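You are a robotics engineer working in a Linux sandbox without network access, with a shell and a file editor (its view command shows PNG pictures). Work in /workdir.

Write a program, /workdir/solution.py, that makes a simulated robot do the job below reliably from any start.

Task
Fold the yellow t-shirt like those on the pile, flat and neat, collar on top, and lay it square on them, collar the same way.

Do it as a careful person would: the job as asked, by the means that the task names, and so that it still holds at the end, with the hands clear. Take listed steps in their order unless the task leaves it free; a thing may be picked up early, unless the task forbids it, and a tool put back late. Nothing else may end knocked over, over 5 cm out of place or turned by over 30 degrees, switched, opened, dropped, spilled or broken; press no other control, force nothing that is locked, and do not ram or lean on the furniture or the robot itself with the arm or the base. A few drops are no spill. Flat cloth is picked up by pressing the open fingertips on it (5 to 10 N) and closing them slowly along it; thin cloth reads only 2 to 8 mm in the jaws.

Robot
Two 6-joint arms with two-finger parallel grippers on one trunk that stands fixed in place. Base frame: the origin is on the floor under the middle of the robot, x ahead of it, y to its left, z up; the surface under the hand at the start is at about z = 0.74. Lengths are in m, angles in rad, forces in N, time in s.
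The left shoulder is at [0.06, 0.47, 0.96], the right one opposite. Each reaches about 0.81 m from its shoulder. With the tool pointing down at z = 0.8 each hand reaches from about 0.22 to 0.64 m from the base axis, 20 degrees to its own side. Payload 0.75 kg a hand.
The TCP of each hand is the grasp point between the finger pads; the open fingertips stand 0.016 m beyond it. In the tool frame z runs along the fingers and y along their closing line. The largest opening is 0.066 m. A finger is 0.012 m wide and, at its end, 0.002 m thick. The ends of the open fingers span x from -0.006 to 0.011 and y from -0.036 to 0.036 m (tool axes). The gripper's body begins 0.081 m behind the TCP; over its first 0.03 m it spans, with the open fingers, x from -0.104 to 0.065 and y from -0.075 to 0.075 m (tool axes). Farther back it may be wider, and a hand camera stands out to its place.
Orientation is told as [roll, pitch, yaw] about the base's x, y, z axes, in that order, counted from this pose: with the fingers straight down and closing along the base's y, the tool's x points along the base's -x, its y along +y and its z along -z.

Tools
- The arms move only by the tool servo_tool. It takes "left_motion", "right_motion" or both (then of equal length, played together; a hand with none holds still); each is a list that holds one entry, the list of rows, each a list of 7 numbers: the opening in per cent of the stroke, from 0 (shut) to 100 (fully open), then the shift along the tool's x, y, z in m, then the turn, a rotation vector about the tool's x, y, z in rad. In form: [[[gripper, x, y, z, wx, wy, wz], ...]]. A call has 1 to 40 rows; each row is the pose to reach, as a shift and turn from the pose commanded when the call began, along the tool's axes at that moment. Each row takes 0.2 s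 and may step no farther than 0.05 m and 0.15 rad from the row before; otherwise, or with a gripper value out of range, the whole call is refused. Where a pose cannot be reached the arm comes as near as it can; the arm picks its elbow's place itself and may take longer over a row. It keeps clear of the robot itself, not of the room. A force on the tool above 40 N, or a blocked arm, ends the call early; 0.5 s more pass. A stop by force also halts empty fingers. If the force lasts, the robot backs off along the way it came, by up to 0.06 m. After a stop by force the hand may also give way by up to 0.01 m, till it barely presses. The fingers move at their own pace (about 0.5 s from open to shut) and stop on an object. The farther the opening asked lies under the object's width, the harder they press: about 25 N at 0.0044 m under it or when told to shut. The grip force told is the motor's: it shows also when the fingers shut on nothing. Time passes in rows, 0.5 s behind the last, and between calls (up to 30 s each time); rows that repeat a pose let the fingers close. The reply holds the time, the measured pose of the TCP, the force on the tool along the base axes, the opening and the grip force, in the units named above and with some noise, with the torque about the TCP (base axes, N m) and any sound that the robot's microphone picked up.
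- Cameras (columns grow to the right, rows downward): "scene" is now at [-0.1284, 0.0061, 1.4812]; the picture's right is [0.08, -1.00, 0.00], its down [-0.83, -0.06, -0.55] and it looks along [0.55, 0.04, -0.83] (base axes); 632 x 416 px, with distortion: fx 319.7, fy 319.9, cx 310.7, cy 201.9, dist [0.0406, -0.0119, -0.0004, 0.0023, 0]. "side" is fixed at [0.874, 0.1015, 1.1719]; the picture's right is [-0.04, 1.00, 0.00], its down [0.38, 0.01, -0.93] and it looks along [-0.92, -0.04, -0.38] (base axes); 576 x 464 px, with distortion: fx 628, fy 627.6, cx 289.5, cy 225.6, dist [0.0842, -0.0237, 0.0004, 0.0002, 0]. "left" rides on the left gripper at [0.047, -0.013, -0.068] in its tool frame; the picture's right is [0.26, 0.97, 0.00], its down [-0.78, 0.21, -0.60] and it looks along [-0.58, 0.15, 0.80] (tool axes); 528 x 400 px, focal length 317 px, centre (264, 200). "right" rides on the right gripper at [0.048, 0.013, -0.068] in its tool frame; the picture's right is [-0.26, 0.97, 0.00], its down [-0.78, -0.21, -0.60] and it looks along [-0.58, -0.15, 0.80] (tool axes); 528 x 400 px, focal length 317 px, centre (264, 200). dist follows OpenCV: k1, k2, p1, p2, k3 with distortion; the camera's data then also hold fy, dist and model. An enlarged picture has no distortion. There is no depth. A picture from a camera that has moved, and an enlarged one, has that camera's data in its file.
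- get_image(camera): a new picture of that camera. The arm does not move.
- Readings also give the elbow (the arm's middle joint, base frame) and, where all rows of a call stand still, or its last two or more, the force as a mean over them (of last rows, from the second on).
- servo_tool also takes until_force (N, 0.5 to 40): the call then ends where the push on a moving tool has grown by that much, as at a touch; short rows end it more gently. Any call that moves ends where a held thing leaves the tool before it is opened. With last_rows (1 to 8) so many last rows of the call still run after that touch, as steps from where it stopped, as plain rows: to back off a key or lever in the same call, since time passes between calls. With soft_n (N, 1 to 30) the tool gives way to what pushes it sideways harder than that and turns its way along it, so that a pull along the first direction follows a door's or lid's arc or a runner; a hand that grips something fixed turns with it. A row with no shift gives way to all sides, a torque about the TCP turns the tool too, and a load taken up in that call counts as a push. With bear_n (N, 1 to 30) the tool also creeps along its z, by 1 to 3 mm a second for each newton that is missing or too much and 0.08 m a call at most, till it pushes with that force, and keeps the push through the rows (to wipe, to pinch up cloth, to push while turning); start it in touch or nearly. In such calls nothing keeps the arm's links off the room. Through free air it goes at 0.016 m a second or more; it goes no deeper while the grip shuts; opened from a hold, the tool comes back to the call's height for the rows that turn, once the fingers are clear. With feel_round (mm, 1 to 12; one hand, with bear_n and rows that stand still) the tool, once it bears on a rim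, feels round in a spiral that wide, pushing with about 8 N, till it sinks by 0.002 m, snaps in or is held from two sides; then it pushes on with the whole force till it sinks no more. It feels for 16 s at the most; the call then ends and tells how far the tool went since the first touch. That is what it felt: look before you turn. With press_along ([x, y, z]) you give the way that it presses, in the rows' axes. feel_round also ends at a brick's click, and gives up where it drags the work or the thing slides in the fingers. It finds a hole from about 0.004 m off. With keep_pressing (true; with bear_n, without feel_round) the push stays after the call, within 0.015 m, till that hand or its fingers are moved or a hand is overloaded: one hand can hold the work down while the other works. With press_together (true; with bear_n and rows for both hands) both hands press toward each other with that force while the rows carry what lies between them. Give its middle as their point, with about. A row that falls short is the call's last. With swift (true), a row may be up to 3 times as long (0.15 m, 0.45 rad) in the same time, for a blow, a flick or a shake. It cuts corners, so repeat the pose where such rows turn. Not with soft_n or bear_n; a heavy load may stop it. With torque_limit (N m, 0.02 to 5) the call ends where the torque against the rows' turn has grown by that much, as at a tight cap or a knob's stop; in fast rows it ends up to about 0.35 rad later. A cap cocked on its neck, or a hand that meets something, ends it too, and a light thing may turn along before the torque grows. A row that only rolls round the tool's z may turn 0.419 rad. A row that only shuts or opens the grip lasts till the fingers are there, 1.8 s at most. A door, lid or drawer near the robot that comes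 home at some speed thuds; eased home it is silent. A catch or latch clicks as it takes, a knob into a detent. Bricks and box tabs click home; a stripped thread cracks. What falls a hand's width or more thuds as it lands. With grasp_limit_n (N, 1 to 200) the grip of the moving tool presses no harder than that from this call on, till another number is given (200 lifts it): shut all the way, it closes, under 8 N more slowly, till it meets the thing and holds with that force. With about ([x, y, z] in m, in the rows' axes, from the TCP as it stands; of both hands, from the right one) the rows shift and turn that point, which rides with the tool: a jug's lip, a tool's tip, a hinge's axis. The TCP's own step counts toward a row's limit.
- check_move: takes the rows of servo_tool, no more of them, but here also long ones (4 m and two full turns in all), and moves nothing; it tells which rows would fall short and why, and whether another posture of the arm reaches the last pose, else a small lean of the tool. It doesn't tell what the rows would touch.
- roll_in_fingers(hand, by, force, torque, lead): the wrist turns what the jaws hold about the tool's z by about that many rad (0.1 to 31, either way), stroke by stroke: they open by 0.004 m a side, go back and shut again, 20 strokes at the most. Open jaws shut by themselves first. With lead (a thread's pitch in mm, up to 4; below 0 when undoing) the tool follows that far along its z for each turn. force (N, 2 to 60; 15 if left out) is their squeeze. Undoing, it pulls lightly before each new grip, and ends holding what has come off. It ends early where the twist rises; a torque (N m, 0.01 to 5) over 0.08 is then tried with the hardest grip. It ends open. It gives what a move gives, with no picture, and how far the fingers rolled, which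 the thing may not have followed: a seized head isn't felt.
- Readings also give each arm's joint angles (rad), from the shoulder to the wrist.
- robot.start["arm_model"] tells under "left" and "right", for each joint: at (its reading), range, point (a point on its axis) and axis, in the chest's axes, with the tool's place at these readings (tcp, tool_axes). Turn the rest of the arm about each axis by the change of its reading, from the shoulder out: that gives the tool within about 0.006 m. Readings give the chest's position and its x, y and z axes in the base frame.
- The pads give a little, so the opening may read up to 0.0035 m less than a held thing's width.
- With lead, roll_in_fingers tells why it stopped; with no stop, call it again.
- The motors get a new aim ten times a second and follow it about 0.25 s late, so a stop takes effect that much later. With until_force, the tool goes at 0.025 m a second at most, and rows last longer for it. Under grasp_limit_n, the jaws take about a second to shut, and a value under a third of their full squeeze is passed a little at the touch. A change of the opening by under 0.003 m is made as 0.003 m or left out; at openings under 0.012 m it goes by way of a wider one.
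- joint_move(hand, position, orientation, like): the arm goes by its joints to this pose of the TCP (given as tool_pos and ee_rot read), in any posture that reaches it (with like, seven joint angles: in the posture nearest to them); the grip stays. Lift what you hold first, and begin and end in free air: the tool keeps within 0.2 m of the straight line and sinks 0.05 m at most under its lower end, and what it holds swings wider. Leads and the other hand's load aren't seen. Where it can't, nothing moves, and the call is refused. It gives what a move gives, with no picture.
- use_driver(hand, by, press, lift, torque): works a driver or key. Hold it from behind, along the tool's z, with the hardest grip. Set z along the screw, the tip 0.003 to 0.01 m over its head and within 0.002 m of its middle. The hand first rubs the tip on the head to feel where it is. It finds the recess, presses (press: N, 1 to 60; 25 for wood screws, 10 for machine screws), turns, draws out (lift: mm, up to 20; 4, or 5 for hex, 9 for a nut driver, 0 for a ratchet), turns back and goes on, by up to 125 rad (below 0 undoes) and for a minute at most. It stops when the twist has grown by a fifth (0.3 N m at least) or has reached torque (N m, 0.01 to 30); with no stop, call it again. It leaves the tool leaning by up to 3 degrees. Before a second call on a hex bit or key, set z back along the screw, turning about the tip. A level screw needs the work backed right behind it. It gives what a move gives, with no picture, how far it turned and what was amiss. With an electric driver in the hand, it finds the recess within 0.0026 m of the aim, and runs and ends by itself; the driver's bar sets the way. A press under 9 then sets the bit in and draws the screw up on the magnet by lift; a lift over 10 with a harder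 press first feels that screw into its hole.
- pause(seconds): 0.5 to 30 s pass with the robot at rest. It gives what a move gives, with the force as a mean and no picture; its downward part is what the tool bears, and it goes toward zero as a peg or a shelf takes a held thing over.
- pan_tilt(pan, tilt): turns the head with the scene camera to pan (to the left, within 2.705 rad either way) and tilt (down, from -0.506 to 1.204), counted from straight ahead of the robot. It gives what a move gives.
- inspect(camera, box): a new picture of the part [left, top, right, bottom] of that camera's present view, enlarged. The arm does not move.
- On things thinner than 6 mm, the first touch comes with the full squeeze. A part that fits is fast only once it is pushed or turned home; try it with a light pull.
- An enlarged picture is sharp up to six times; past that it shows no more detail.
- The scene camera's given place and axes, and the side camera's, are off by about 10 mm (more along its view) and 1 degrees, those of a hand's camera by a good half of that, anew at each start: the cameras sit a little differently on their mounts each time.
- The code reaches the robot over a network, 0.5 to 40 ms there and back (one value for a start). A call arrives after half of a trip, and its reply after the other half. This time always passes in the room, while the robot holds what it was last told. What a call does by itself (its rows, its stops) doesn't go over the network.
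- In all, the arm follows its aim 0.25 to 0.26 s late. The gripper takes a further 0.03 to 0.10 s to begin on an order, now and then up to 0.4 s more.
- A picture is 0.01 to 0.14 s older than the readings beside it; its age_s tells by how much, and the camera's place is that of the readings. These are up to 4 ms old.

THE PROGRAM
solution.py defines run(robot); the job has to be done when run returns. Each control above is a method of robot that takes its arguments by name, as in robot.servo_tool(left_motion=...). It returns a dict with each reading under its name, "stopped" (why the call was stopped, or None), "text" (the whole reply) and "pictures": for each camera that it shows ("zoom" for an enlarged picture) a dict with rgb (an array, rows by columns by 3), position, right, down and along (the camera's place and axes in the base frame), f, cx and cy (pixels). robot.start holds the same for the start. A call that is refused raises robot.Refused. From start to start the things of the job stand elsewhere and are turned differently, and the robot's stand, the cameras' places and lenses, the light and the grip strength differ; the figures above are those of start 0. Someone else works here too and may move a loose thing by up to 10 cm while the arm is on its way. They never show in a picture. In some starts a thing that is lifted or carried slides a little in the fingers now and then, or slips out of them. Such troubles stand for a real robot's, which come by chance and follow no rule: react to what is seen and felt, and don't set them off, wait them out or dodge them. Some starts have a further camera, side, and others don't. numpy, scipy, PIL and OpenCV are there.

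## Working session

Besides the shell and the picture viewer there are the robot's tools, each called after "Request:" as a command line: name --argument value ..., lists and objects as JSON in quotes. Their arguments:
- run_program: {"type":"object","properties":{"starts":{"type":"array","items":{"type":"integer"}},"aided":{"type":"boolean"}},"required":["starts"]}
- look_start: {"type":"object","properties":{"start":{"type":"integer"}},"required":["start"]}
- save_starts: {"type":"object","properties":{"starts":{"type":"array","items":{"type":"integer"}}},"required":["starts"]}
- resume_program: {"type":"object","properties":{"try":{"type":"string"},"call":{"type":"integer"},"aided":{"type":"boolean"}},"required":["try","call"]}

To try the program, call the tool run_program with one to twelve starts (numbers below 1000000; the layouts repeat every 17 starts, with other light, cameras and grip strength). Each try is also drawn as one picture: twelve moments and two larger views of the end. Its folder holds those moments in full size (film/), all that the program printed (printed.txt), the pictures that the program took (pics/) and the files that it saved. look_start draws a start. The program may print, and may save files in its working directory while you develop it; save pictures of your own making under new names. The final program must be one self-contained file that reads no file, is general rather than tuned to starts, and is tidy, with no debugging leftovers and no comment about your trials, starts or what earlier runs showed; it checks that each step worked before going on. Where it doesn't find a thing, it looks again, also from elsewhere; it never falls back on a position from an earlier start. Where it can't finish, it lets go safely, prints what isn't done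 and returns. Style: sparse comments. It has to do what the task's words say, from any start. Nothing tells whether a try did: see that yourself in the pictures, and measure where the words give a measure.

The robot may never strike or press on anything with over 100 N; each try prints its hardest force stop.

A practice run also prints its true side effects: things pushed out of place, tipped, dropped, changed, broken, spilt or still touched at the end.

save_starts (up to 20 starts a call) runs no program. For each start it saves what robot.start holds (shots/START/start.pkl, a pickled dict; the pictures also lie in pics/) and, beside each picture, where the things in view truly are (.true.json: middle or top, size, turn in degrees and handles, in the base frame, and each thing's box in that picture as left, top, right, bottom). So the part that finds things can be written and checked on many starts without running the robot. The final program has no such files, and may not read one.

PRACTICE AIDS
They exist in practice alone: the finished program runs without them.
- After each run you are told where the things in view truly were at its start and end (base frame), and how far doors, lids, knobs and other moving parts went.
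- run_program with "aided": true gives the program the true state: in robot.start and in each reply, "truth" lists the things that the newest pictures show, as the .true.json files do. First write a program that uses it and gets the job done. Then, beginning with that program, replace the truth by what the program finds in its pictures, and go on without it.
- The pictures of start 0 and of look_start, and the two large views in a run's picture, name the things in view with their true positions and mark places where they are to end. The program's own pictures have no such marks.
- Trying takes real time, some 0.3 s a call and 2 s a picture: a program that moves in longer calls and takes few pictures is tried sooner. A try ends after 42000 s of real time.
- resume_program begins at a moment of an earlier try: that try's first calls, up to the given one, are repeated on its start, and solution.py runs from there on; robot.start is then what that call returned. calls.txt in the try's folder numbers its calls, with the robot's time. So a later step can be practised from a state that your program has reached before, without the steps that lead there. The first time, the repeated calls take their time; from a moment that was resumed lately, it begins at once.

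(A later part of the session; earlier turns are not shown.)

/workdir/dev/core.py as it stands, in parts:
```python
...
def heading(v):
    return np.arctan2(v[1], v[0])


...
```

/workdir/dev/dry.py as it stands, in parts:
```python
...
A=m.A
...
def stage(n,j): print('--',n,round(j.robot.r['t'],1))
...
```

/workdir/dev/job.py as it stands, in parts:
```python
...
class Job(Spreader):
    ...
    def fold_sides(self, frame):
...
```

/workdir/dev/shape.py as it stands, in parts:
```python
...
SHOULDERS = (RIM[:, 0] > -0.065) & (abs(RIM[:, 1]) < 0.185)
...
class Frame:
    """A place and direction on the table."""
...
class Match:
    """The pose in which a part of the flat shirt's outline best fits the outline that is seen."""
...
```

```bash
cd /workdir/dev; cat job.py
```

```text
FOLDED = A(0.229, 0.189)


class Spreader(Hands):
    """From a heap to a shirt that lies flat and face down, its collar toward the robot."""

    def look(self, tag='', z=TABLE + 0.006):
        view = self.eyes.shirt(z)
        keep(self, view, tag)  #D
        return view

    def take_ends(self, view, ends, hover=0.04):
        self.pinch({h: (view.hold(h, xy, 0.016), heading(view.outward(xy))) for h, xy in ends.items()}, view.centre, hover=hover)

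    def share(self, view, ends):
        """Gives each hand one of two points, or None where they are out of reach."""
        for left, right in (sorted(ends, key=lambda p: -p[1]), sorted(ends, key=lambda p: p[1])):
            hands = {'left': left, 'right': right}
            if left[1] > right[1] - 0.03 and np.linalg.norm(left - right) > 0.21 and \
                    all(np.linalg.norm(view.hold(h, xy) - xy) < 0.05 for h, xy in hands.items()):
                return hands

    def draw_out(self, view, point):
        """Hangs the shirt from one point and draws it out to the left; the hand keeps hold."""
        self.take_ends(view, {'left': point}, 0.07)
        start, end = A(0.33, -0.12), A(0.46, min(0.42, self.eyes.left_edge - 0.1))
        R = tool(self.yaw['left'])
        self.carry([{'left': (lift(start + A(0.03, 0.08), 1.2), R), 'step': 0.08}, {'left': (lift(start, 1.31), R), 'step': 0.06},
                    {'left': (None,), 'rows': 2}] +
                   [{'left': (lift(xy, z), R), 'step': 0.07} for xy, z in trail(start, end, 1.3, TABLE + 0.03)], swift=True)

    def lay_out(self, drop):
        """Stretches the shirt between the hands and lays it down toward the robot."""
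        outline = A([0.27, -0.28], [0.33, -0.26], [0.39, -0.21], [0.45, -0.18], [0.56, -0.17])
        y = next((y for y in np.arange(0.0, 0.1, 0.005) if self.pile.gap(outline + A(0, y)).min() > 0.015), 0.1)
        top = TABLE + drop + 0.03
        span = self.hold_up(A(0.53, y + 0.02), top, 0.56) + 0.005
        far, near = A(0.62, y), A(0.27, y)
        self.carry([self.pair(far, top - 0.03, span)] + [self.pair(xy, z, span) for xy, z in trail(far, near, top - 0.03, TABLE + 0.008)],
                   step=0.06, swift=True)
        self.ends = [self.tip(h) for h in HANDS]
        self.let_go()

    def front_faces_me(self):
        mid = (self.arms.pos('left') + self.arms.pos('right')) / 2
        chest = mid + np.array([[0, y, z] for y in np.arange(-0.11, 0.11, 0.004) for z in np.arange(-0.36, -0.16, 0.004)])
        cam = self.eyes.whole()
        u, v = np.round(project(cam, chest)).astype(int).T
        warm, _, _, hue = (m[v, u] for m in colours(cam['rgb'].astype(np.float32)))
        share = np.mean(warm & (hue < np.percentile(hue[warm], 70) - 0.13)) if warm.any() else 0.0
        log('print share', share)  #D
        return share > 0.03

    def lane(self):
        """Start and end of the line along which the shirt is laid, slanted as far as keeps it off the pile."""
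        for s in np.arange(0, 1.01, 0.05):
            near, far = A(0.205, 0.15 * s), A(0.655, 0.035 * s)
            if self.pile.gap(Frame(far - 0.405 * unit(far - near), heading(near - far))(RIM * (1, 0.9))).min() > 0.012:
                break
        return near, far

    def lay_by_hem(self, view, corners, may_turn=True):
        """Hangs the shirt by its hem corners and lays it face down, hem away, still held; turns it round first if need be."""
        along = heading(corners['left'] - corners['right'])
        holds = {}
        for h, xy in corners.items():
            yaw = pinch_yaw(h, view.hold(h, xy), along)
            holds[h] = view.hold(h, xy, 0.012, yaw, 0.015), yaw
        self.pinch(holds, view.centre, opening=0.03)
        near, far = self.lane()
        top = TABLE + 0.44
        span = self.hold_up(A(0.45, near[1] / 2 + 0.02), top, 0.3) + 0.004
        if may_turn and self.front_faces_me():
            start, end = A(0.45, 0.2), A(0.39, -0.02)
            legs = [self.pair(start, top, span, 0.5)]
            legs += [self.pair(xy, z, span - 0.01, t) for (xy, z), t in zip(trail(start, end, top - 0.12, TABLE + 0.015), (1.0, 1.45, 1.7, 1.75))]
            self.carry(legs, step=0.06, swift=True)
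            spots = {'left': self.tip('right'), 'right': self.tip('left')}
            self.let_go()
            view = self.look('turned')
            out = unit(spots['left'] - spots['right'])
            corners = {h: view.nearest(spots[h] + 0.04 * SIDE[h] * out + 0.03 * spin(-np.pi / 2) @ out) for h in HANDS}
            return self.lay_by_hem(view, corners, False)
        slant = heading(far - near)
        self.carry([self.pair(near, top, span, slant), {**self.pair(near, top - 0.012, span, slant), 'rows': 2}] +
                   [self.pair(xy, z, span, slant) for xy, z in trail(near, far, top - 0.012, TABLE + 0.008)], step=0.055, swift=True)
        self.yaw = {h: self.yaw[h] + slant for h in HANDS}
        st(self.arms, 'laid')  #D

    def hem_corners(self, view):
        match = Match(view, BOTTOM)
        log('hem score', round(match.score, 2))  #D
        if match.score > 0.86:
            return self.share(view, [view.nearest(match.frame(HEM * (1, s) + A(-0.02, 0.02 * s))) for s in (1, -1)])

    def sleeve_ends(self, view):
        match, s = max(((Match(view, TOP & (RIM[:, 1] * s > 0.05)), s) for s in (1, -1)), key=lambda m: m[0].score)
        log('sleeve score', round(match.score, 2))  #D
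        if match.score > 0.84:
            local = match.frame.local(view.edge)
            other = view.edge[np.argmax(local @ A(0.5, -s) - 2 * np.maximum(-0.2 - local[:, 0], 0))]
            return self.share(view, [view.nearest(match.frame(CUFF_TOP * (1, s) + A(0, 0.02 * s))), other])

    def free_corner(self, view):
        """The corner that hung lowest between the last two holds, and how low."""
        depth = (view.edge - self.ends[0]) @ spin(np.pi / 2) @ unit(self.ends[1] - self.ends[0])
        return view.edge[abs(depth).argmax()], abs(depth).max()

    def next_corners(self, view):
        corner, depth = self.free_corner(view)
        ends = [view.nearest(p + 0.04 * unit(p - q)) for p, q in (self.ends, self.ends[::-1])]
        ends.sort(key=lambda p: abs(np.linalg.norm(p - corner) - 0.3))
        if depth > 0.16:
            return self.share(view, [corner, ends[0]]) or self.share(view, [corner, ends[1]])

    def loose_tip(self, view, done):
        tips = [t for t in view.tips() if np.linalg.norm(view.hold('left', t[1]) - t[1]) < 0.04] or [(0, view.centre, A(0, 0))]
        if done[-1:] in (['ends'], ['pair']):
            corner = self.free_corner(view)[0]
            return min(tips, key=lambda t: np.linalg.norm(t[1] - corner))[1]
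        if done[-1:] == ['drawn']:
            tips = sorted(tips, key=lambda t: -np.linalg.norm(t[1] - A(0.46, 0.42)))
            return tips[min(len(tips) - 1, int(done[-2:] == ['drawn'] * 2 and len(done) % 2 == 0))][1]
        return max(tips, key=lambda t: t[0] - 0.06 * t[2] @ outward('left', t[1]))[1]

    def lies_flat(self, view):
        match = Match(view, RIM[:, 0] > -0.35)
        collar = match.fit[YOKE].mean()
        log('flat score', round(match.score, 2), 'yoke', round(collar, 2), match.frame.origin.round(3), round(np.degrees(match.frame.angle)))  #D
        if match.score > 0.5 and collar > 0.7 and abs(match.frame.angle) > 2.7 and view.print.sum() < 100:
            return match.frame

    def spread(self):
        """Gives the flat shirt's frame; the hands still hold its hem corners."""
        done = []
        for _ in range(24):
            view = self.look('state')
            log(done)  #D
            if time.time() - T0 > 4000: break  #D
            hem = done[-3:] != ['hem'] * 3 and self.hem_corners(view)
            pair = done[-2:] != ['pair'] * 2 and (self.sleeve_ends(view) or done[-1:] == ['ends'] and self.next_corners(view))
            try:
                if hem:
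                    self.lay_by_hem(view, hem)
                    frame = self.lies_flat(self.look('laid'))
                    if frame:
                        return frame
                    self.let_go(50)
                    done.append('hem')
                elif pair:
                    self.take_ends(view, pair)
                    self.lay_out(0.42)
                    done.append('pair')
                else:
                    self.draw_out(view, self.loose_tip(view, done))
                    view = self.look('drawn')
                    end = view.farthest(self.tip('left'))
                    length = np.linalg.norm(end - self.tip('left'))
                    log('length', length)  #D
                    if length > 0.385 and np.linalg.norm(view.hold('right', end) - end) < 0.04:
                        self.take_ends(view, {'right': end})
                        self.lay_out(0.33)
                        done.append('ends')
                    else:
                        self.let_go()
                        done.append('drawn')
            except Setback as why:
                log('setback', why)  #D
                self.put_down()
        raise Setback('the shirt would not lie flat')

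    def put_down(self):
        a = self.arms
        holding = [h for h in self.held if not self.empty(h) and a.cmd[h][0][2] > 0.87]
        if holding:
            a.go({h: self.place(h, A(0.38, 0.1 + 0.17 * SIDE[h]), TABLE + 0.06, tool()) for h in holding}, step=0.07, swift=True)
        self.let_go()


def reach_out(view, frame, h, lo, hi):
    """How far the cloth reaches toward the hand's side between two stations along the shirt."""
    u, v = frame.local(view.edge).T
    return (-SIDE[h] * v)[(u > lo) & (u < hi)].max(initial=0)


class Job(Spreader):
    def __init__(self, robot):
        super().__init__(robot)
        self.calibrate()
        self.pile = self.eyes.pile(0.775)
        log('pile', self.pile.frame.origin, np.degrees(self.pile.frame.angle), self.pile.size)  #D

    def profile(self, view, frame):  #D
        for h in HANDS: log('   profile', h, [int(1000 * reach_out(view, frame, h, k - 0.025, k + 0.025)) for k in np.arange(-0.025, -0.42, -0.05)])  #D

    def arch(self, h, goal, height, drift=A(0, 0)):
        start = self.tip(h)
        self.carry([{h: self.place(h, start + t * (goal - start) + t ** 0.7 * drift, TABLE + 0.02 + up * height)}
                    for t, up in ((0.2, 0.75), (0.5, 1.0), (0.8, 0.7), (1.0, 0.2))], step=0.035)

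    def turn_in_hem(self, frame):
        for h in HANDS:
            goal = frame(A(frame.local(self.tip(h))[0] + 0.003, -SIDE[h] * V('hem')))
            self.arch(h, goal, V('arch'))
            self.set_down({h: (goal, TABLE + 0.012, None)})
            self.let_go(40, None, (h,))

    def fold_flap(self, view, frame, h):
        """Takes the sleeve on the hand's side and folds that side in, drawing the side seam taut."""
        s, half = -SIDE[h], V('half')
        want = frame(A(V('u'), s * reach_out(view, frame, h, V('u') - 0.01, V('u') + 0.01)))
        yaw = pinch_yaw(h, view.hold(h, want), frame.angle)
        xy = view.hold(h, want, 0.01, yaw, 0.015)
        self.pinch({h: (xy, yaw)}, frame(A(V('u'), 0)), opening=0.03, rise=0.01)
        u, v = frame.local(self.tip(h)) * (1, s)
        to = 2 * half - v + 0.04
        self.arch(h, frame(A(u, s * to)), 0.25 * (v - to) + 0.016, V('shift') * way(frame.angle))
        edge = reach_out(self.look('flap'), frame, h, -0.085, -0.04)
        log('   flap from', round(u, 3), round(v, 3), 'at', frame.local(self.tip(h)).round(3), 'edge', round(edge, 3))  #D
        to = s * frame.local(self.tip(h))[1] - np.clip(2 * (edge + 0.003 - half), -0.008, 0.05)
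        self.set_down({h: (frame(A(u + V('shift'), s * to)), TABLE + 0.018, None)})
        self.let_go(45, {h: frame(A(0, -0.01 * s)) - frame.origin})

    def fold_sides(self, frame):
        self.turn_in_hem(frame)
        view = self.look('sides')
        frame = Match(view, SHOULDERS, frame).frame
        log('refit', frame.origin.round(3), round(np.degrees(frame.angle), 1))  #D
        self.profile(view, frame)  #D
        for h in HANDS:
            self.fold_flap(view, frame, h)
            view = self.look('sides')
            self.profile(view, frame)  #D
        return view, frame

    def fold_half(self, view, frame):
        """Takes the strip by its shoulders and lays them on the hem."""
        u, v = frame.local(view.edge).T
        back, yaw = -way(frame.angle), wrap(frame.angle + np.pi)
        collar = u[abs(v) < 0.075].max()
        station = min(collar - V('station'), frame.local(A(0.275, frame.origin[1]))[0])
        inward = {h: way(yaw - SIDE[h] * np.pi / 2) for h in HANDS}
        edges = {h: frame(A(station, -SIDE[h] * reach_out(view, frame, h, station - 0.01, station + 0.01))) for h in HANDS}
        self.nip({h: (edges[h], inward[h], TABLE) for h in HANDS}, 0.042, 0.65, 0.014)
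        mid, width = (edges['left'] + edges['right']) / 2, np.linalg.norm(edges['left'] - edges['right'])

        def poses(xy, z, t, span):
            return {h: self.place(h, xy - span / 2 * inward[h], TABLE + z,
                                  edge_tool(h, yaw + 0.15 * SIDE[h] * t, 0.9 + 0.1 * t + 0.3 * np.sin(np.pi * t), 2.75 * SIDE[h] * t)) for h in HANDS}
        span = width - 0.028
        self.carry([{**poses(mid + x * back, z, t, span), 'spin': 0.25} for x, z, t in ((0.02, 0.07, 0.1), (0.05, 0.13, 0.25), (0.11, 0.18, 0.45))],
                   step=0.04, swift=True)
        while True:
            span += 0.012
            self.carry(poses(mid + 0.11 * back, 0.18, 0.45, span))
            got = np.linalg.norm(self.tip('left') - self.tip('right'))
            log('   width %.3f span %.3f got %.3f' % (width, span, got), [self.arms.r[h + '_force'][1] for h in HANDS])  #D
            if span - got > 0.013 or span > width + 0.012:
                break
        span = got + V('taut')
        shot(self, 'raised')  #D
        u, v = frame.local(self.look('raised').edge).T
        end = np.median(u[(abs(v) < 0.05) & (u < u.min() + 0.04)])
        rim = v[u < end + 0.05]
        goal = frame(A(end - V('over') + collar - station, (rim.min() + rim.max()) / 4))
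        log('hem end', round(end, 3), frame(A(end, 0)).round(3), 'goal', goal.round(3), 'from', mid.round(3), 'collar', round(collar, 3), 'station', round(station, 3))  #D
        self.carry([{**poses(mid + x * (goal - mid), z, t, span), 'spin': 0.25}
                    for x, z, t in ((0.55, 0.175, 0.62), (0.75, 0.14, 0.78), (0.9, 0.1, 0.9), (0.98, 0.06, 1.0))], step=0.035, swift=True)
        self.carry(poses(goal - np.mean([self.lag(h)[:2] for h in HANDS], 0), 0.024, 1.0, span), step=0.02)
        st(self.arms, 'landed')  #D
        shot(self, 'landed')  #D
        self.unclasp(0.036)

    def bundle(self, about, z):
        view = self.look('bundle', z)
        frame, size = rectangle(view.mask & hull(biggest(opened(view.yellow, 2))), about)
        log('bundle', frame.origin.round(3), round(np.degrees(frame.angle)), size.round(3), 'on pile', self.pile.frame.local(frame.origin).round(3), round(np.degrees(wrap(frame.angle - self.pile.frame.angle))))  #D
        shot(self, 'bundle')  #D
        return view, frame, size

    def tow(self, view, frame, size, goal):
        """Takes the folded shirt by its right edge and draws it to the frame goal."""
        frame, goal = (Frame(f(A(-0.006, 0)), f.angle) for f in (frame, goal))
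        stations = np.linspace(0.034 - size[0] / 2, size[0] / 2 - 0.06, 16)
        station = min(stations, key=lambda u: tow_path(frame, A(u, 0.02 - size[1] / 2), goal)[0])
        edge = A(station, -reach_out(view, frame, 'left', station - 0.008, station + 0.008))
        self.nip({'right': (frame(edge), way(frame.angle + np.pi / 2), TABLE)}, *NIPS[V('nip')])
        hold = edge + A(0, 0.015 - V('back') / 5)
        cost, frames = tow_path(frame, hold, goal)
        log('tow', hold.round(3), 'cost', round(cost, 2), 'to', round(np.degrees(frames[-1].angle)), 'want', round(np.degrees(goal.angle)), 'tip', frame.local(self.tip('right')).round(3))  #D
        yaw = self.yaw['right'] - frame.angle

        def pose(f, z, back=0.0):
            return f(hold + A(0, back)), z, tool(yaw + f.angle, V('tilt') * way(f.angle + np.pi / 2))
        legs = []
        for f in frames[2::2]:
            gone, left = np.linalg.norm(f(hold) - frame(hold)), np.linalg.norm(f(hold) - goal(hold))
            top = PILE_TOP + 0.036 + V('height') * np.clip(left / 0.06 - 0.3, 0, 1)
            legs.append({'right': self.place('right', *pose(f, min(top, TABLE + 0.035 + 0.8 * gone)))})
        for part in np.array_split(legs, 3):  #D
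            self.carry(list(part), step=0.03)  #D
            st(self.arms, 'towing', ('right',))  #D
            shot(self, 'towing')  #D
        self.set_down({'right': pose(frames[-1], PILE_TOP + 0.028, V('back'))})
        shot(self, 'towing')  #D
        self.unclasp()

    def stack(self, about):
        pile = self.pile = self.eyes.pile(0.775)
        view, frame, size = self.bundle(about, TABLE + 0.017)
        self.tow(view, frame, size, pile.frame)
        self.bundle(pile.frame.angle, PILE_TOP + 0.016)  #D


PILE_TOP = 0.782
NIPS = (0.056, 0.65, 0.024), (0.052, 0.82, 0.024)
PLAN = {  #D
    #    hem  arch   u     shift  half  station taut over nip tilt height back
    1: (0.03, 0.045, -0.135, 0.035, 0.088, 0.048, 0.004, 0.036, 0, 0.9, 0.01, 0.0),
    2: (0.03, 0.07, -0.15, 0.05, 0.088, 0.048, 0.008, 0.036, 1, 1.05, 0.01, 0.015),
    5: (0.02, 0.07, -0.135, 0.05, 0.088, 0.042, 0.004, 0.036, 1, 0.9, 0.0, 0.015),
    6: (0.03, 0.07, -0.135, 0.035, 0.085, 0.048, 0.008, 0.045, 0, 1.05, 0.025, 0.0),
    7: (0.02, 0.045, -0.15, 0.05, 0.088, 0.055, 0.004, 0.036, 1, 1.05, 0.01, 0.015),
    8: (0.04, 0.07, -0.15, 0.035, 0.085, 0.048, 0.004, 0.036, 0, 0.9, 0.025, 0.015),
    9: (0.03, 0.045, -0.12, 0.05, 0.088, 0.048, 0.008, 0.036, 1, 0.9, 0.01, 0.0),
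    11: (0.02, 0.07, -0.15, 0.035, 0.09, 0.042, 0.004, 0.045, 0, 1.05, 0.0, 0.015),
    12: (0.03, 0.045, -0.15, 0.035, 0.088, 0.048, 0.008, 0.036, 1, 1.05, 0.025, 0.0),
    13: (0.04, 0.045, -0.135, 0.05, 0.085, 0.055, 0.004, 0.036, 0, 0.9, 0.01, 0.015),
    14: (0.03, 0.07, -0.135, 0.045, 0.088, 0.048, 0.004, 0.036, 0, 0.9, 0.01, 0.015),
    15: (0.02, 0.07, -0.12, 0.04, 0.088, 0.048, 0.008, 0.045, 1, 0.9, 0.04, 0.015)}
def V(name): return PLAN.get(VARIANT, PLAN[1])['hem arch u shift half station taut over nip tilt height back'.split().index(name)]  #D


def run(robot):
    global VARIANT
    VARIANT = layout(robot)
    job = Job(robot)
    try:
        view, frame = job.fold_sides(job.spread())
        job.fold_half(view, frame)
        job.stack(wrap(frame.angle + np.pi))
    except Setback as why:
        log('FAILED', why)  #D
        job.put_down()
        job.look('failed')
```

```bash
cd /workdir/dev; cat dry.py fake.py refit.py; cat big.py jp.py zp.py corners.py; nproc
```

```text
"""Dry run of the stages on drawn views."""
import sys,os; sys.path.insert(0,'/workdir/dev')
from fake import *
import cv2
os.makedirs('/tmp/fake',exist_ok=True); os.chdir('/tmp/fake')
sp=importlib.util.spec_from_file_location('sol','/workdir/solution.py'); m=importlib.util.module_from_spec(sp); sp.loader.exec_module(m)
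A=m.A
m.shot=lambda *a:None; m.hand_shot=m.shot; m.keep=lambda *a:None; m.st=lambda *a:None
def draw(poly):
    im=np.zeros((m.ROWS,m.COLS,3),np.uint8); im[:]=(80,110,150); cv2.fillPoly(im,[np.round(m.to_px(poly)).astype(np.int32)],(220,180,60))
    return m.View(im.astype(np.float32),np.ones(im.shape[:2],bool))
def mk(k,variant=0):
    f=Fake(k); f.mod=m; m.VARIANT=variant
    j=m.Job.__new__(m.Job); m.Hands.__init__(j,f); j.eyes.left_edge=0.6; j.inset=0.016
    T=[t for t in json.load(open(f'/workdir/shots/{k}/pics/000_scene.true.json'))['things'] if 'white' in t['name']][0]
    p=m.Pile.__new__(m.Pile); p.found=True; p.z=0.78; p.frame=m.Frame(T['centre'][:2],np.radians(T['yaw']+90)); p.size=A(0.22,0.18); p.corners=p.frame(m.BOX*p.size)
    j.pile=p; j.eyes.pile=lambda z:p
    return j
def stage(n,j): print('--',n,round(j.robot.r['t'],1))
def box(a,b,w=0.095): return A([a,w],[b,w],[b,-w],[a,-w])
if __name__=='__main__':
  m.log=lambda *a: print('      ',*a) if a[0] in ('tow','miss','bundle','half','hem end') else None
  for arg in sys.argv[1:]:
    k,var=map(int,arg.split(':'))
    j=mk(k,var); near,far=j.lane(); print('=====',k,var,'lane',near,far)
    v=draw(A([0.3,0.0],[0.5,0.0],[0.5,0.2],[0.3,0.2])); j.eyes.shirt=lambda z=0:v
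    if arg==sys.argv[1]:
      stage('draw',j); j.draw_out(v,j.loose_tip(v,[])); j.pinch({'right':(A(0.33,0.04),-2.0)},v.centre); stage('lay',j); j.lay_out(0.33); print(j.next_corners(v),j.loose_tip(v,['ends']),j.loose_tip(v,['drawn']*2))
      stage('sleeves',j); j.pinch({'right':(A(0.53,-0.06),-0.8),'left':(A(0.27,0.3),1.9)},v.centre); j.lay_out(0.42)
    fr=m.Frame((0.11,0.05),np.pi); v=draw(fr(m.SHAPE)); hands=j.hem_corners(v)
    j.front_faces_me=lambda:arg==sys.argv[1]
    v1=draw(m.Frame((0.39,-0.02),1.75)(m.SHAPE+A(0.4,0))); j.eyes.shirt=lambda z=0:v1
    stage('hem',j); j.lay_by_hem(v,hands)
    fr=m.Frame(far-0.405*m.unit(far-near),m.heading(near-far)); v=draw(fr(m.SHAPE*(1,1))); print(j.lies_flat(v).origin)
    strip=draw(fr(box(0.0,-0.415))); one=draw(fr(np.c_[m.SHAPE[:,0],m.SHAPE[:,1].clip(-0.095,0.2)])); vs=[draw(fr(m.SHAPE.clip(-1,0.2))),one,one,strip,strip]; j.eyes.shirt=lambda z=0:vs.pop(0)
    stage('sides',j); v=j.fold_sides(fr)
    vs=[draw(fr(box(-0.05,-0.4)))]; stage('half',j); j.fold_half(v,fr)
    cur=[m.Frame(fr(A(-0.31,0)),fr.angle+np.pi)]; j.eyes.shirt=lambda z=0:draw(cur[0](m.BOX*m.FOLDED))
    un=j.unclasp
    def un2(*a): un(*a); cur[0]=m.Frame(j.pile.frame(A(*np.random.randn(2))*0.02),j.pile.frame.angle+0.15*np.random.randn())
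    j.unclasp=un2
    stage('stack',j); j.stack(cur[0].angle); stage('end',j)
"""Dry run of a program against a robot that only checks the rows' limits."""
import sys,pickle,json,numpy as np,importlib.util
from scipy.spatial.transform import Rotation as Rot
sys.path.insert(0,'/workdir/dev')
from ik import ik
DOWN=np.diag([-1.,1,-1])
from scipy.spatial import cKDTree
def blk(x,y,z): return np.stack(np.meshgrid(*[np.linspace(a,b,max(2,int((b-a)/0.012)+1)) for a,b in(x,y,z)]),-1).reshape(-1,3)
PTS=np.vstack([blk((-0.104,0.065),(-0.03,0.03),(-0.13,-0.081)),blk((-0.04,0.02),(-0.075,0.075),(-0.11,-0.081)),blk((0.025,0.075),(-0.03,0.03),(-0.1,-0.055)),blk((-0.03,0.03),(-0.03,0.03),(-0.22,-0.13)),blk((-0.008,0.011),(-0.02,0.02),(-0.08,0.016))])
def gap(a,b):
    if np.linalg.norm(a[0]-b[0])>0.36: return 1
    return cKDTree(a[0]+PTS@a[1].T).query(b[0]+PTS@b[1].T)[0].min()
class Fake:
    class Refused(Exception): pass
    def __init__(s,k):
        s.start=pickle.load(open(f'/workdir/shots/{k}/start.pkl','rb'))
        s.start['truth']=json.load(open(f'/workdir/shots/{k}/pics/000_scene.true.json'))['things']
        s.j={}; s.r=dict(s.start); s.r['text']=''
    def servo_tool(s,**kw):
        track={}; r=s.r=dict(s.r); m=3 if kw.get('swift') else 1
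        for h in('left','right'):
            if h+'_motion' in kw:
                rows=np.array(kw[h+'_motion'][0]); assert len(rows)<=40; json.dumps(kw)
                assert (rows[:,0]>=0).all() and (rows[:,0]<=100).all()
                z=np.vstack([np.zeros(7),rows])
                assert np.linalg.norm(np.diff(z[:,1:4],axis=0),axis=1).max()<=0.05*m
                Q=Rot.from_rotvec(z[:,4:]); assert (Q[:-1].inv()*Q[1:]).magnitude().max()<=0.15*m
                if np.linalg.norm(np.diff(z[:,4:],axis=0),axis=1).max()>0.15*m: print('rotvec diff',np.linalg.norm(np.diff(z[:,4:],axis=0),axis=1).max())
                R=Rot.from_euler('xyz',r[h+'_ee_rot']).as_matrix()@DOWN
                for q in rows:
                    sl=s.mod.slack(h,r[h+'_tool_pos']+R@q[1:4],R@Rot.from_rotvec(q[4:]).as_matrix())
                    P=r[h+'_tool_pos']+R@q[1:4]; M=R@Rot.from_rotvec(q[4:]).as_matrix(); track.setdefault(h,[]).append((P,M)); j=ik(h,P,M); j0=s.j.get(h,j); s.j[h]=j
                    if j[4]<0.25 or j[4]>2.15 or abs(j[5])>2.95 or abs(j[3])>2.5 or np.abs(j-j0).max()>0.62: print('JOINT',h,P.round(3),j.round(2),np.abs(j-j0).max().round(2))
                    low=min((P+M@np.array([x,y,-0.075]))[2] for x in(-0.104,0.075) for y in(-0.075,0.075) if abs(x)<1) if 0 else min((P+M@np.array(c))[2] for c in([0.075,0.03,-0.06],[0.075,-0.03,-0.06],[-0.104,0.03,-0.081],[-0.104,-0.03,-0.081],[0.02,0.075,-0.081],[0.02,-0.075,-0.081],[-0.04,0.075,-0.081],[-0.04,-0.075,-0.081]))
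                    if low<0.742: print('LOW',h,P.round(3),low.round(3))
                    if sl<-0.008: print('OUT OF REACH',h,(r[h+'_tool_pos']+R@q[1:4]).round(3),sl)
                r[h+'_tool_pos']=(r[h+'_tool_pos']+R@rows[-1,1:4]).round(4).tolist()
                r[h+'_ee_rot']=Rot.from_matrix(R@Q[-1].as_matrix()@DOWN).as_euler('xyz').tolist()
                r[h+'_width']=max(0.005,rows[-1,0]*0.00066); n=len(rows)
        for i in range(n):
            g=gap(*[track[h][i] if h in track else (np.array(r[h+'_tool_pos']),Rot.from_euler('xyz',r[h+'_ee_rot']).as_matrix()@DOWN) for h in('left','right')])
            if g<0.035: print('HANDS CLOSE',round(g,3),[track[h][i][0].round(3) for h in track])
        for h in('left','right'): r[h+'_force']=[0,0,10]
        r['t']+=0.2*n+0.5
        return r
    def inspect(s,**kw):
        r=dict(s.r); r['pictures']={'zoom':s.start['pictures']['scene']}; return r
    def __getattr__(s,n): return lambda **kw:s.r
if __name__=='__main__':
    import os; os.makedirs('/tmp/fake',exist_ok=True); os.chdir('/tmp/fake')
    sp=importlib.util.spec_from_file_location('sol','/workdir/solution.py'); m=importlib.util.module_from_spec(sp); sp.loader.exec_module(m)
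    for k in sys.argv[1:]:
        f=Fake(int(k)); f.mod=m; m.run(f)
import sys,os; sys.path.insert(0,'/workdir/dev')
from dry import *
import glob,re
for d in sorted(glob.glob('/workdir/runs/012_start*')):
    L=open(d+'/log.txt').read(); q=re.findall(r'flat score.*\[(.*)\] (-?\d+)',L)[-1]
    fr=m.Frame(list(map(float,q[0].split())),np.radians(float(q[1])))
    f=sorted(glob.glob(d+'/v*sides_raw.png'))[0]; im=cv2.imread(f)[:,:,::-1].astype(np.float32); T=json.load(open(f[:-8]+'.json'))['truth']
    v=m.View(im,(m.GRID[...,0]>0.19)&(m.GRID[...,0]<0.8)); M=m.Match(v,m.SHOULDERS,fr); g=M.frame
    u,w=g.local(v.edge).T; rim=w[u<u.min()+0.04]
    print(d[-7:],fr.origin,round(np.degrees(fr.angle)),'->',g.origin.round(3),round(np.degrees(g.angle)%360,1),'score %.2f'%M.score,'neck',g.local(T['neck'][:2]).round(3),'hem mid %.3f'%((rim.min()+rim.max())/2),'armpits',[round(m.reach_out(v,g,h,-0.215,-0.205),3) for h in m.HANDS])
"""big.py RUN regex cols w starts...: crops around the cloth."""
from util import *
import re
exec(open('/workdir/dev/see.py').read())
def tile(f,w,span=0.54):
    if f.endswith('.jpg'):
        im=cv2.imread(f); m=opened(colours(im[:,:,::-1].astype(np.float32))[1],2); m=biggest(m); q=np.argwhere(m)
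        c=(q.min(0)+q.max(0))//2 if len(q) else (200,300); r=int(max(75,np.ptp(q,axis=0).max()*0.7)) if len(q) else 200
        im=cv2.getRectSubPix(im,(2*r,2*r),(float(c[1]),float(c[0])))
    else:
        im=cv2.imread(f); J=json.load(open(f[:-8]+'.json')); T=J['truth']
        m=biggest(opened(colours(im[:,:,::-1].astype(np.float32))[1],2)); q=np.argwhere(m); c=(q.min(0)+q.max(0))//2; r=int(max(80,np.ptp(q,axis=0).max()*0.56))
        for gx in np.arange(0.2,0.9,0.05):
            for gy in np.arange(-0.7,0.7,0.05): im[tuple(np.round(to_px((gx,gy))).astype(int)[::-1])]=255
        if T:
            for p,k in zip(T['own_corners']+[T['neck']],[(255,0,0),(255,0,0),(0,0,255),(0,0,255),(255,0,255)]): cv2.circle(im,tuple(np.round(to_px(p[:2])).astype(int)),1,k,-1)
        for p in J['marks']: cv2.drawMarker(im,tuple(to_px(p[:2]).astype(int)),(255,255,255),1,6,1)
        im=cv2.getRectSubPix(im,(2*r,2*r),(float(c[1]),float(c[0])))
    o=cv2.resize(im,(w,w),interpolation=cv2.INTER_CUBIC)
    cv2.putText(o,re.search(r'(\d+)_start(\d+)',f).expand(r'\1/\2 ')+os.path.basename(f).replace('_raw','')[1:-4],(2,14),0,.5,(255,255,255),1)
    return o
if __name__=='__main__':
    run,pat,cols,w=sys.argv[1],sys.argv[2],int(sys.argv[3]),int(sys.argv[4]); ims=[]
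    for k in sys.argv[5:] or sorted({int(d.split('start')[1]) for d in glob.glob(f'/workdir/runs/{run}_start*')}):
        fs=sorted(glob.glob(f'/workdir/runs/{run}_start{k}/v*_raw.png')+glob.glob(f'/workdir/runs/{run}_start{k}/[vw]*.jpg'),key=lambda f:os.path.basename(f)[1:])
        ims+=[tile(f,w) for f in fs if re.search(pat,os.path.basename(f))]
    sheet(ims,cols,'/workdir/dev/s.png')
"""jp.py RUN regex cols w starts...: crops of the head camera's jpgs (yellow shirt and surroundings)."""
from util import *
import re
exec(open('/workdir/dev/see.py').read())
run,pat,cols,w=sys.argv[1],sys.argv[2],int(sys.argv[3]),int(sys.argv[4]); ims=[]
for k in sys.argv[5:]:
    for f in sorted(glob.glob(f'/workdir/runs/{run}_start{k}/[vwh]*.jpg'),key=lambda f:os.path.basename(f)[1:]):
        b=os.path.basename(f)
        if not re.search(pat,b): continue
        im=cv2.imread(f)
        if b[0]=='v':
            m=biggest(opened(colours(im[:,:,::-1].astype(np.float32))[1],2)); q=np.argwhere(m)
            c=(q.min(0)+q.max(0))//2; r=int(max(110,np.ptp(q,axis=0).max()*0.75))
            im=cv2.getRectSubPix(im,(2*r,int(1.5*r)),(float(c[1]+10),float(c[0])))
        o=cv2.resize(im,(w,w*3//4),interpolation=cv2.INTER_CUBIC)
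        cv2.putText(o,f'{k} {b[:-4]}',(2,14),0,.5,(255,255,255),1); ims.append(o)
sheet(ims,cols,'/workdir/dev/s.png')
"""zp.py RUN cols w start:tag ...: the enlarged pictures behind the views."""
from util import *
import re
run,cols,w=sys.argv[1],int(sys.argv[2]),int(sys.argv[3]); ims=[]
for arg in sys.argv[4:]:
    k,pat=arg.split(':')
    for f in sorted(glob.glob(f'/workdir/runs/{run}_start{k}/v*_raw.png')):
        if not re.search(pat,os.path.basename(f)): continue
        im=cv2.imread(f)
        exec(open('/workdir/dev/see.py').read())
        (a,b),(c,d)=to_px(((0.72,0.25),(0.21,-0.22))).astype(int)
        o=cv2.resize(im[b:d,a:c],None,fx=w/(c-a),fy=w/(c-a),interpolation=cv2.INTER_CUBIC).astype(float)
        o=np.clip((o-o.mean())*1.5+o.mean(),0,255).astype(np.uint8)
        cv2.putText(o,f'{k} {os.path.basename(f)[:-8]}',(2,14),0,.5,(255,255,255),1); ims.append(o)
sheet(ims,cols,'/workdir/dev/s.png')
"""corners.py RUN: true corner quadrilaterals of the bundle."""
from util import *
import re
def quad(T):
    c=np.array(T['corners'])[:,:2]; m=c.mean(0); ax=np.array(T['neck'][:2])-m; a=np.arctan2(ax[1],ax[0])
    d=c-m; ang=(np.arctan2(d[:,1],d[:,0])-a)%(2*np.pi); FL,NL,NR,FR=c[np.argsort(ang)]
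    hd=lambda v:np.degrees(np.arctan2(v[1],v[0])); n=np.linalg.norm
    return 'mid %s W far %.3f near %.3f  L left %.3f right %.3f  dirs L %.0f R %.0f far %.0f near %.0f top %.3f'%(m.round(3),n(FL-FR),n(NL-NR),n(FL-NL),n(FR-NR),hd(FL-NL),hd(FR-NR),hd(FL-FR)-90,hd(NL-NR)-90,T['top_z'])
for d in sorted(glob.glob(f'/workdir/runs/{sys.argv[1]}_start*'),key=lambda d:int(d.split('start')[1])):
    for f in sorted(glob.glob(d+'/v*bundle.json'))[:int(sys.argv[2])]:
        print(d.split('start')[1].rjust(3),os.path.basename(f)[:3],quad(json.load(open(f))['truth']))
2
```

```bash
cd /workdir/dev; python3 - <<'E'
s=open('job.py').read()
s=s.replace("""        frame = Match(view, SHOULDERS, frame).frame
""","""        neck = Match(view, SHOULDERS, frame).frame.origin
        frame = Frame(neck, heading(neck - frame(A(-0.4, 0))))
""")
open('job.py','w').write(s)
s=open('dry.py').read()
s=s.replace("stage('sides',j); v=j.fold_sides(fr)","stage('sides',j); v,fr=j.fold_sides(fr)")
s=s.replace("j.eyes.shirt=lambda z=0:vs.pop(0)","j.eyes.shirt=lambda z=0:vs.pop(0)")
open('dry.py','w').write(s)
E
./mk.sh core.py e1.py see.py shape.py act.py job.py; timeout 560 python3 dry.py 1:1 2:2 5:5 6:6 7:7 8:8 9:9 11:11 12:12 13:13 14:14 15:15 2>&1 | cut -c1-170 | tail -170
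```

```text
built
Traceback (most recent call last):
  File "/workdir/dev/dry.py", line 25, in <module>
    j=mk(k,var); near,far=j.lane(); print('=====',k,var,'lane',near,far)
  File "/workdir/dev/dry.py", line 15, in mk
    T=[t for t in json.load(open(f'/workdir/shots/{k}/pics/000_scene.true.json'))['things'] if 'white' in t['name']][0]
      ~~~~~~~~~~~~~~~~~~~~~~~~~~~~~~~~~~~~~~~~~~~~~~~~~~~~~~~~~~~~~~~~~~~~~~~~~~~~~~~~~~~~~~~~~~~~~~~~~~~~~~~~~~~~~~^^^
IndexError: list index out of range
```

```bash
cd /workdir/dev; timeout 560 python3 dry.py 0:1 2:2 5:5 6:6 7:7 8:8 9:9 11:11 12:12 13:13 14:14 15:15 2>&1 | cut -c1-170 | grep -v '^--' | tail -170
```

```text
===== 0 1 lane [0.205 0.   ] [0.655 0.   ]
{'left': array([0.302, 0.2  ]), 'right': array([0.5  , 0.002])} [0.5   0.002] [0.5   0.002]
HANDS CLOSE 0.034 [array([0.26 , 0.029, 0.859]), array([0.544, 0.027, 0.858])]
HANDS CLOSE 0.032 [array([ 0.253, -0.014,  0.82 ]), array([0.535, 0.017, 0.818])]
HANDS CLOSE 0.023 [array([ 0.247, -0.044,  0.846]), array([ 0.514, -0.013,  0.84 ])]
HANDS CLOSE 0.007 [array([ 0.246, -0.042,  0.87 ]), array([ 0.5  , -0.027,  0.87 ])]
HANDS CLOSE 0.024 [array([0.525, 0.008, 0.868]), array([ 0.25 , -0.043,  0.867])]
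HANDS CLOSE 0.024 [array([0.525, 0.008, 0.833]), array([ 0.25 , -0.043,  0.832])]
HANDS CLOSE 0.024 [array([0.525, 0.008, 0.798]), array([ 0.25 , -0.043,  0.797])]
HANDS CLOSE 0.024 [array([0.525, 0.008, 0.781]), array([ 0.25 , -0.043,  0.782])]
HANDS CLOSE 0.024 [array([0.525, 0.008, 0.764]), array([ 0.25 , -0.043,  0.766])]
HANDS CLOSE 0.024 [array([0.525, 0.008, 0.748]), array([ 0.25 , -0.043,  0.75 ])]
HANDS CLOSE 0.024 [array([0.525, 0.008, 0.747]), array([ 0.25 , -0.043,  0.75 ])]
HANDS CLOSE 0.024 [array([0.525, 0.008, 0.746]), array([ 0.25 , -0.043,  0.749])]
HANDS CLOSE 0.024 [array([0.525, 0.008, 0.747]), array([ 0.25 , -0.043,  0.75 ])]
HANDS CLOSE 0.024 [array([0.525, 0.008, 0.746]), array([ 0.25 , -0.043,  0.749])]
HANDS CLOSE 0.024 [array([0.525, 0.008, 0.747]), array([ 0.25 , -0.043,  0.75 ])]
HANDS CLOSE 0.024 [array([0.525, 0.008, 0.748]), array([ 0.25 , -0.043,  0.751])]
HANDS CLOSE 0.024 [array([0.525, 0.008, 0.773]), array([ 0.25 , -0.043,  0.776])]
HANDS CLOSE 0.024 [array([0.525, 0.008, 0.798]), array([ 0.25 , -0.043,  0.8  ])]
HANDS CLOSE 0.012 [array([0.514, 0.031, 0.854]), array([ 0.278, -0.056,  0.857])]
HANDS CLOSE 0.011 [array([0.502, 0.054, 0.911]), array([ 0.306, -0.068,  0.913])]
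HANDS CLOSE 0.022 [array([0.491, 0.078, 0.968]), array([ 0.333, -0.081,  0.969])]
[0.25038942 0.00033973]
       hem end -0.4 [0.652 0.   ] goal [0.64  0.001] from [ 0.298 -0.   ] collar 0.002 station -0.046
       bundle [ 0.561 -0.001] -2 [0.237 0.199] on pile [-0.037  0.399] 11
       tow [ 0.011 -0.08 ] cost 0.02 to -12 want -13 tip [ 0.011 -0.058]
       bundle [ 0.527 -0.399] -15 [0.235 0.193] on pile [0.02  0.004] -2
===== 2 2 lane [0.205 0.   ] [0.655 0.   ]
[0.25038942 0.00033973]
       hem end -0.4 [0.652 0.   ] goal [0.64  0.001] from [ 0.298 -0.   ] collar 0.002 station -0.046
       bundle [ 0.561 -0.001] -2 [0.237 0.199] on pile [0.256 0.283] -24
       tow [-0.066 -0.086] cost 0.02 to 21 want 22 tip [-0.066 -0.07 ]
       bundle [ 0.431 -0.374] 23 [0.235 0.194] on pile [-0.005 -0.014] 1
===== 5 5 lane [0.205 0.   ] [0.655 0.   ]
[0.25038942 0.00033973]
       hem end -0.4 [0.652 0.   ] goal [0.646 0.001] from [ 0.292 -0.   ] collar 0.002 station -0.04
       bundle [ 0.561 -0.001] -2 [0.237 0.199] on pile [0.03  0.528] 13
       tow [-0.008 -0.084] cost 0.01 to -14 want -15 tip [-0.008 -0.068]
       bundle [ 0.412 -0.496] -17 [0.235 0.197] on pile [0.015 0.011] -2
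===== 6 6 lane [0.205 0.   ] [0.655 0.   ]
[0.25038942 0.00033973]
       hem end -0.4 [0.652 0.   ] goal [0.649 0.001] from [ 0.298 -0.   ] collar 0.002 station -0.046
       bundle [ 0.561 -0.001] -2 [0.237 0.199] on pile [-0.009  0.418] 22
       tow [ 0.001 -0.081] cost 0.01 to -24 want -24 tip [ 0.001 -0.058]
       bundle [ 0.435 -0.418] -16 [0.234 0.194] on pile [ 0.046 -0.015] 8
===== 7 7 lane [0.205 0.   ] [0.655 0.   ]
[0.25038942 0.00033973]
       hem end -0.4 [0.652 0.   ] goal [0.633 0.   ] from [ 0.305 -0.   ] collar 0.002 station -0.053
       bundle [ 0.561 -0.001] -2 [0.237 0.199] on pile [-0.03   0.498] 21
       tow [ 0.001 -0.084] cost 0.0 to -23 want -23 tip [ 0.001 -0.068]
       bundle [ 0.411 -0.466] -25 [0.235 0.196] on pile [0.014 0.011] -2
===== 8 8 lane [0.205 0.   ] [0.655 0.   ]
[0.25038942 0.00033973]
       hem end -0.4 [0.652 0.   ] goal [0.64  0.001] from [ 0.298 -0.   ] collar 0.002 station -0.046
       bundle [ 0.561 -0.001] -2 [0.237 0.199] on pile [0.153 0.333] -19
       tow [-0.037 -0.085] cost 0.01 to 18 want 17 tip [-0.037 -0.06 ]
       bundle [ 0.493 -0.357] 18 [0.235 0.195] on pile [-0.016  0.012] 1
===== 9 9 lane [0.205 0.03 ] [0.655 0.007]
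[0.25040935 0.02784944]
       hem end -0.4 [0.651 0.007] goal [0.639 0.008] from [0.298 0.025] collar 0.002 station -0.046
       bundle [0.561 0.012] -3 [0.233 0.194] on pile [0.287 0.205] -28
       tow [-0.083 -0.081] cost 0.02 to 25 want 25 tip [-0.083 -0.068]
       bundle [ 0.372 -0.295] 15 [0.232 0.195] on pile [-0.014  0.006] -10
===== 11 11 lane [0.205 0.   ] [0.655 0.   ]
[0.25038942 0.00033973]
       hem end -0.4 [0.652 0.   ] goal [0.655 0.001] from [ 0.292 -0.   ] collar 0.002 station -0.04
       bundle [ 0.561 -0.001] -2 [0.237 0.199] on pile [-0.107  0.388] 27
       tow [ 0.02  -0.081] cost 0.02 to -30 want -29 tip [ 0.02  -0.056]
       bundle [ 0.495 -0.375] -22 [0.235 0.195] on pile [0.016 0.028] 7
===== 12 12 lane [0.205 0.   ] [0.655 0.   ]
[0.25038942 0.00033973]
       hem end -0.4 [0.652 0.   ] goal [0.64  0.001] from [ 0.298 -0.   ] collar 0.002 station -0.046
       bundle [ 0.561 -0.001] -2 [0.237 0.199] on pile [0.112 0.354] -4
       tow [-0.027 -0.082] cost 0.02 to 2 want 2 tip [-0.027 -0.069]
       bundle [ 0.464 -0.368] 10 [0.235 0.198] on pile [ 0.003 -0.009] 8
===== 13 13 lane [0.205 0.   ] [0.655 0.   ]
[0.25038942 0.00033973]
       hem end -0.4 [0.652 0.   ] goal [0.633 0.   ] from [ 0.305 -0.   ] collar 0.002 station -0.053
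       bundle [ 0.561 -0.001] -2 [0.237 0.199] on pile [-0.095  0.372] 21
       tow [ 0.02  -0.081] cost 0.01 to -23 want -23 tip [ 0.02  -0.056]
       bundle [ 0.514 -0.375] -31 [0.236 0.195] on pile [0.008 0.01 ] -8
===== 14 14 lane [0.205  0.0825] [0.655   0.01925]
[0.25420079 0.07577141]
JOINT right [ 0.298 -0.018  0.802] [ 0.95  0.83 -0.97  1.98  0.39 -0.64] 0.68
       hem end -0.399 [0.651 0.02 ] goal [0.639 0.022] from [0.3   0.069] collar 0.004 station -0.044
       bundle [0.563 0.032] -10 [0.237 0.198] on pile [0.287 0.155] -43
       tow [-0.084 -0.087] cost 0.05 to 32 want 33 tip [-0.084 -0.061]
       bundle [ 0.418 -0.235] 39 [0.234 0.194] on pile [0.02 0.01] 6
===== 15 15 lane [0.205 0.   ] [0.655 0.   ]
[0.25038942 0.00033973]
       hem end -0.4 [0.652 0.   ] goal [0.649 0.001] from [ 0.298 -0.   ] collar 0.002 station -0.046
       bundle [ 0.561 -0.001] -2 [0.237 0.199] on pile [0.052 0.381] 7
       tow [-0.008 -0.084] cost 0.02 to -10 want -9 tip [-0.008 -0.068]
       bundle [ 0.446 -0.389] -2 [0.234 0.195] on pile [-0.001 -0.02 ] 7
```

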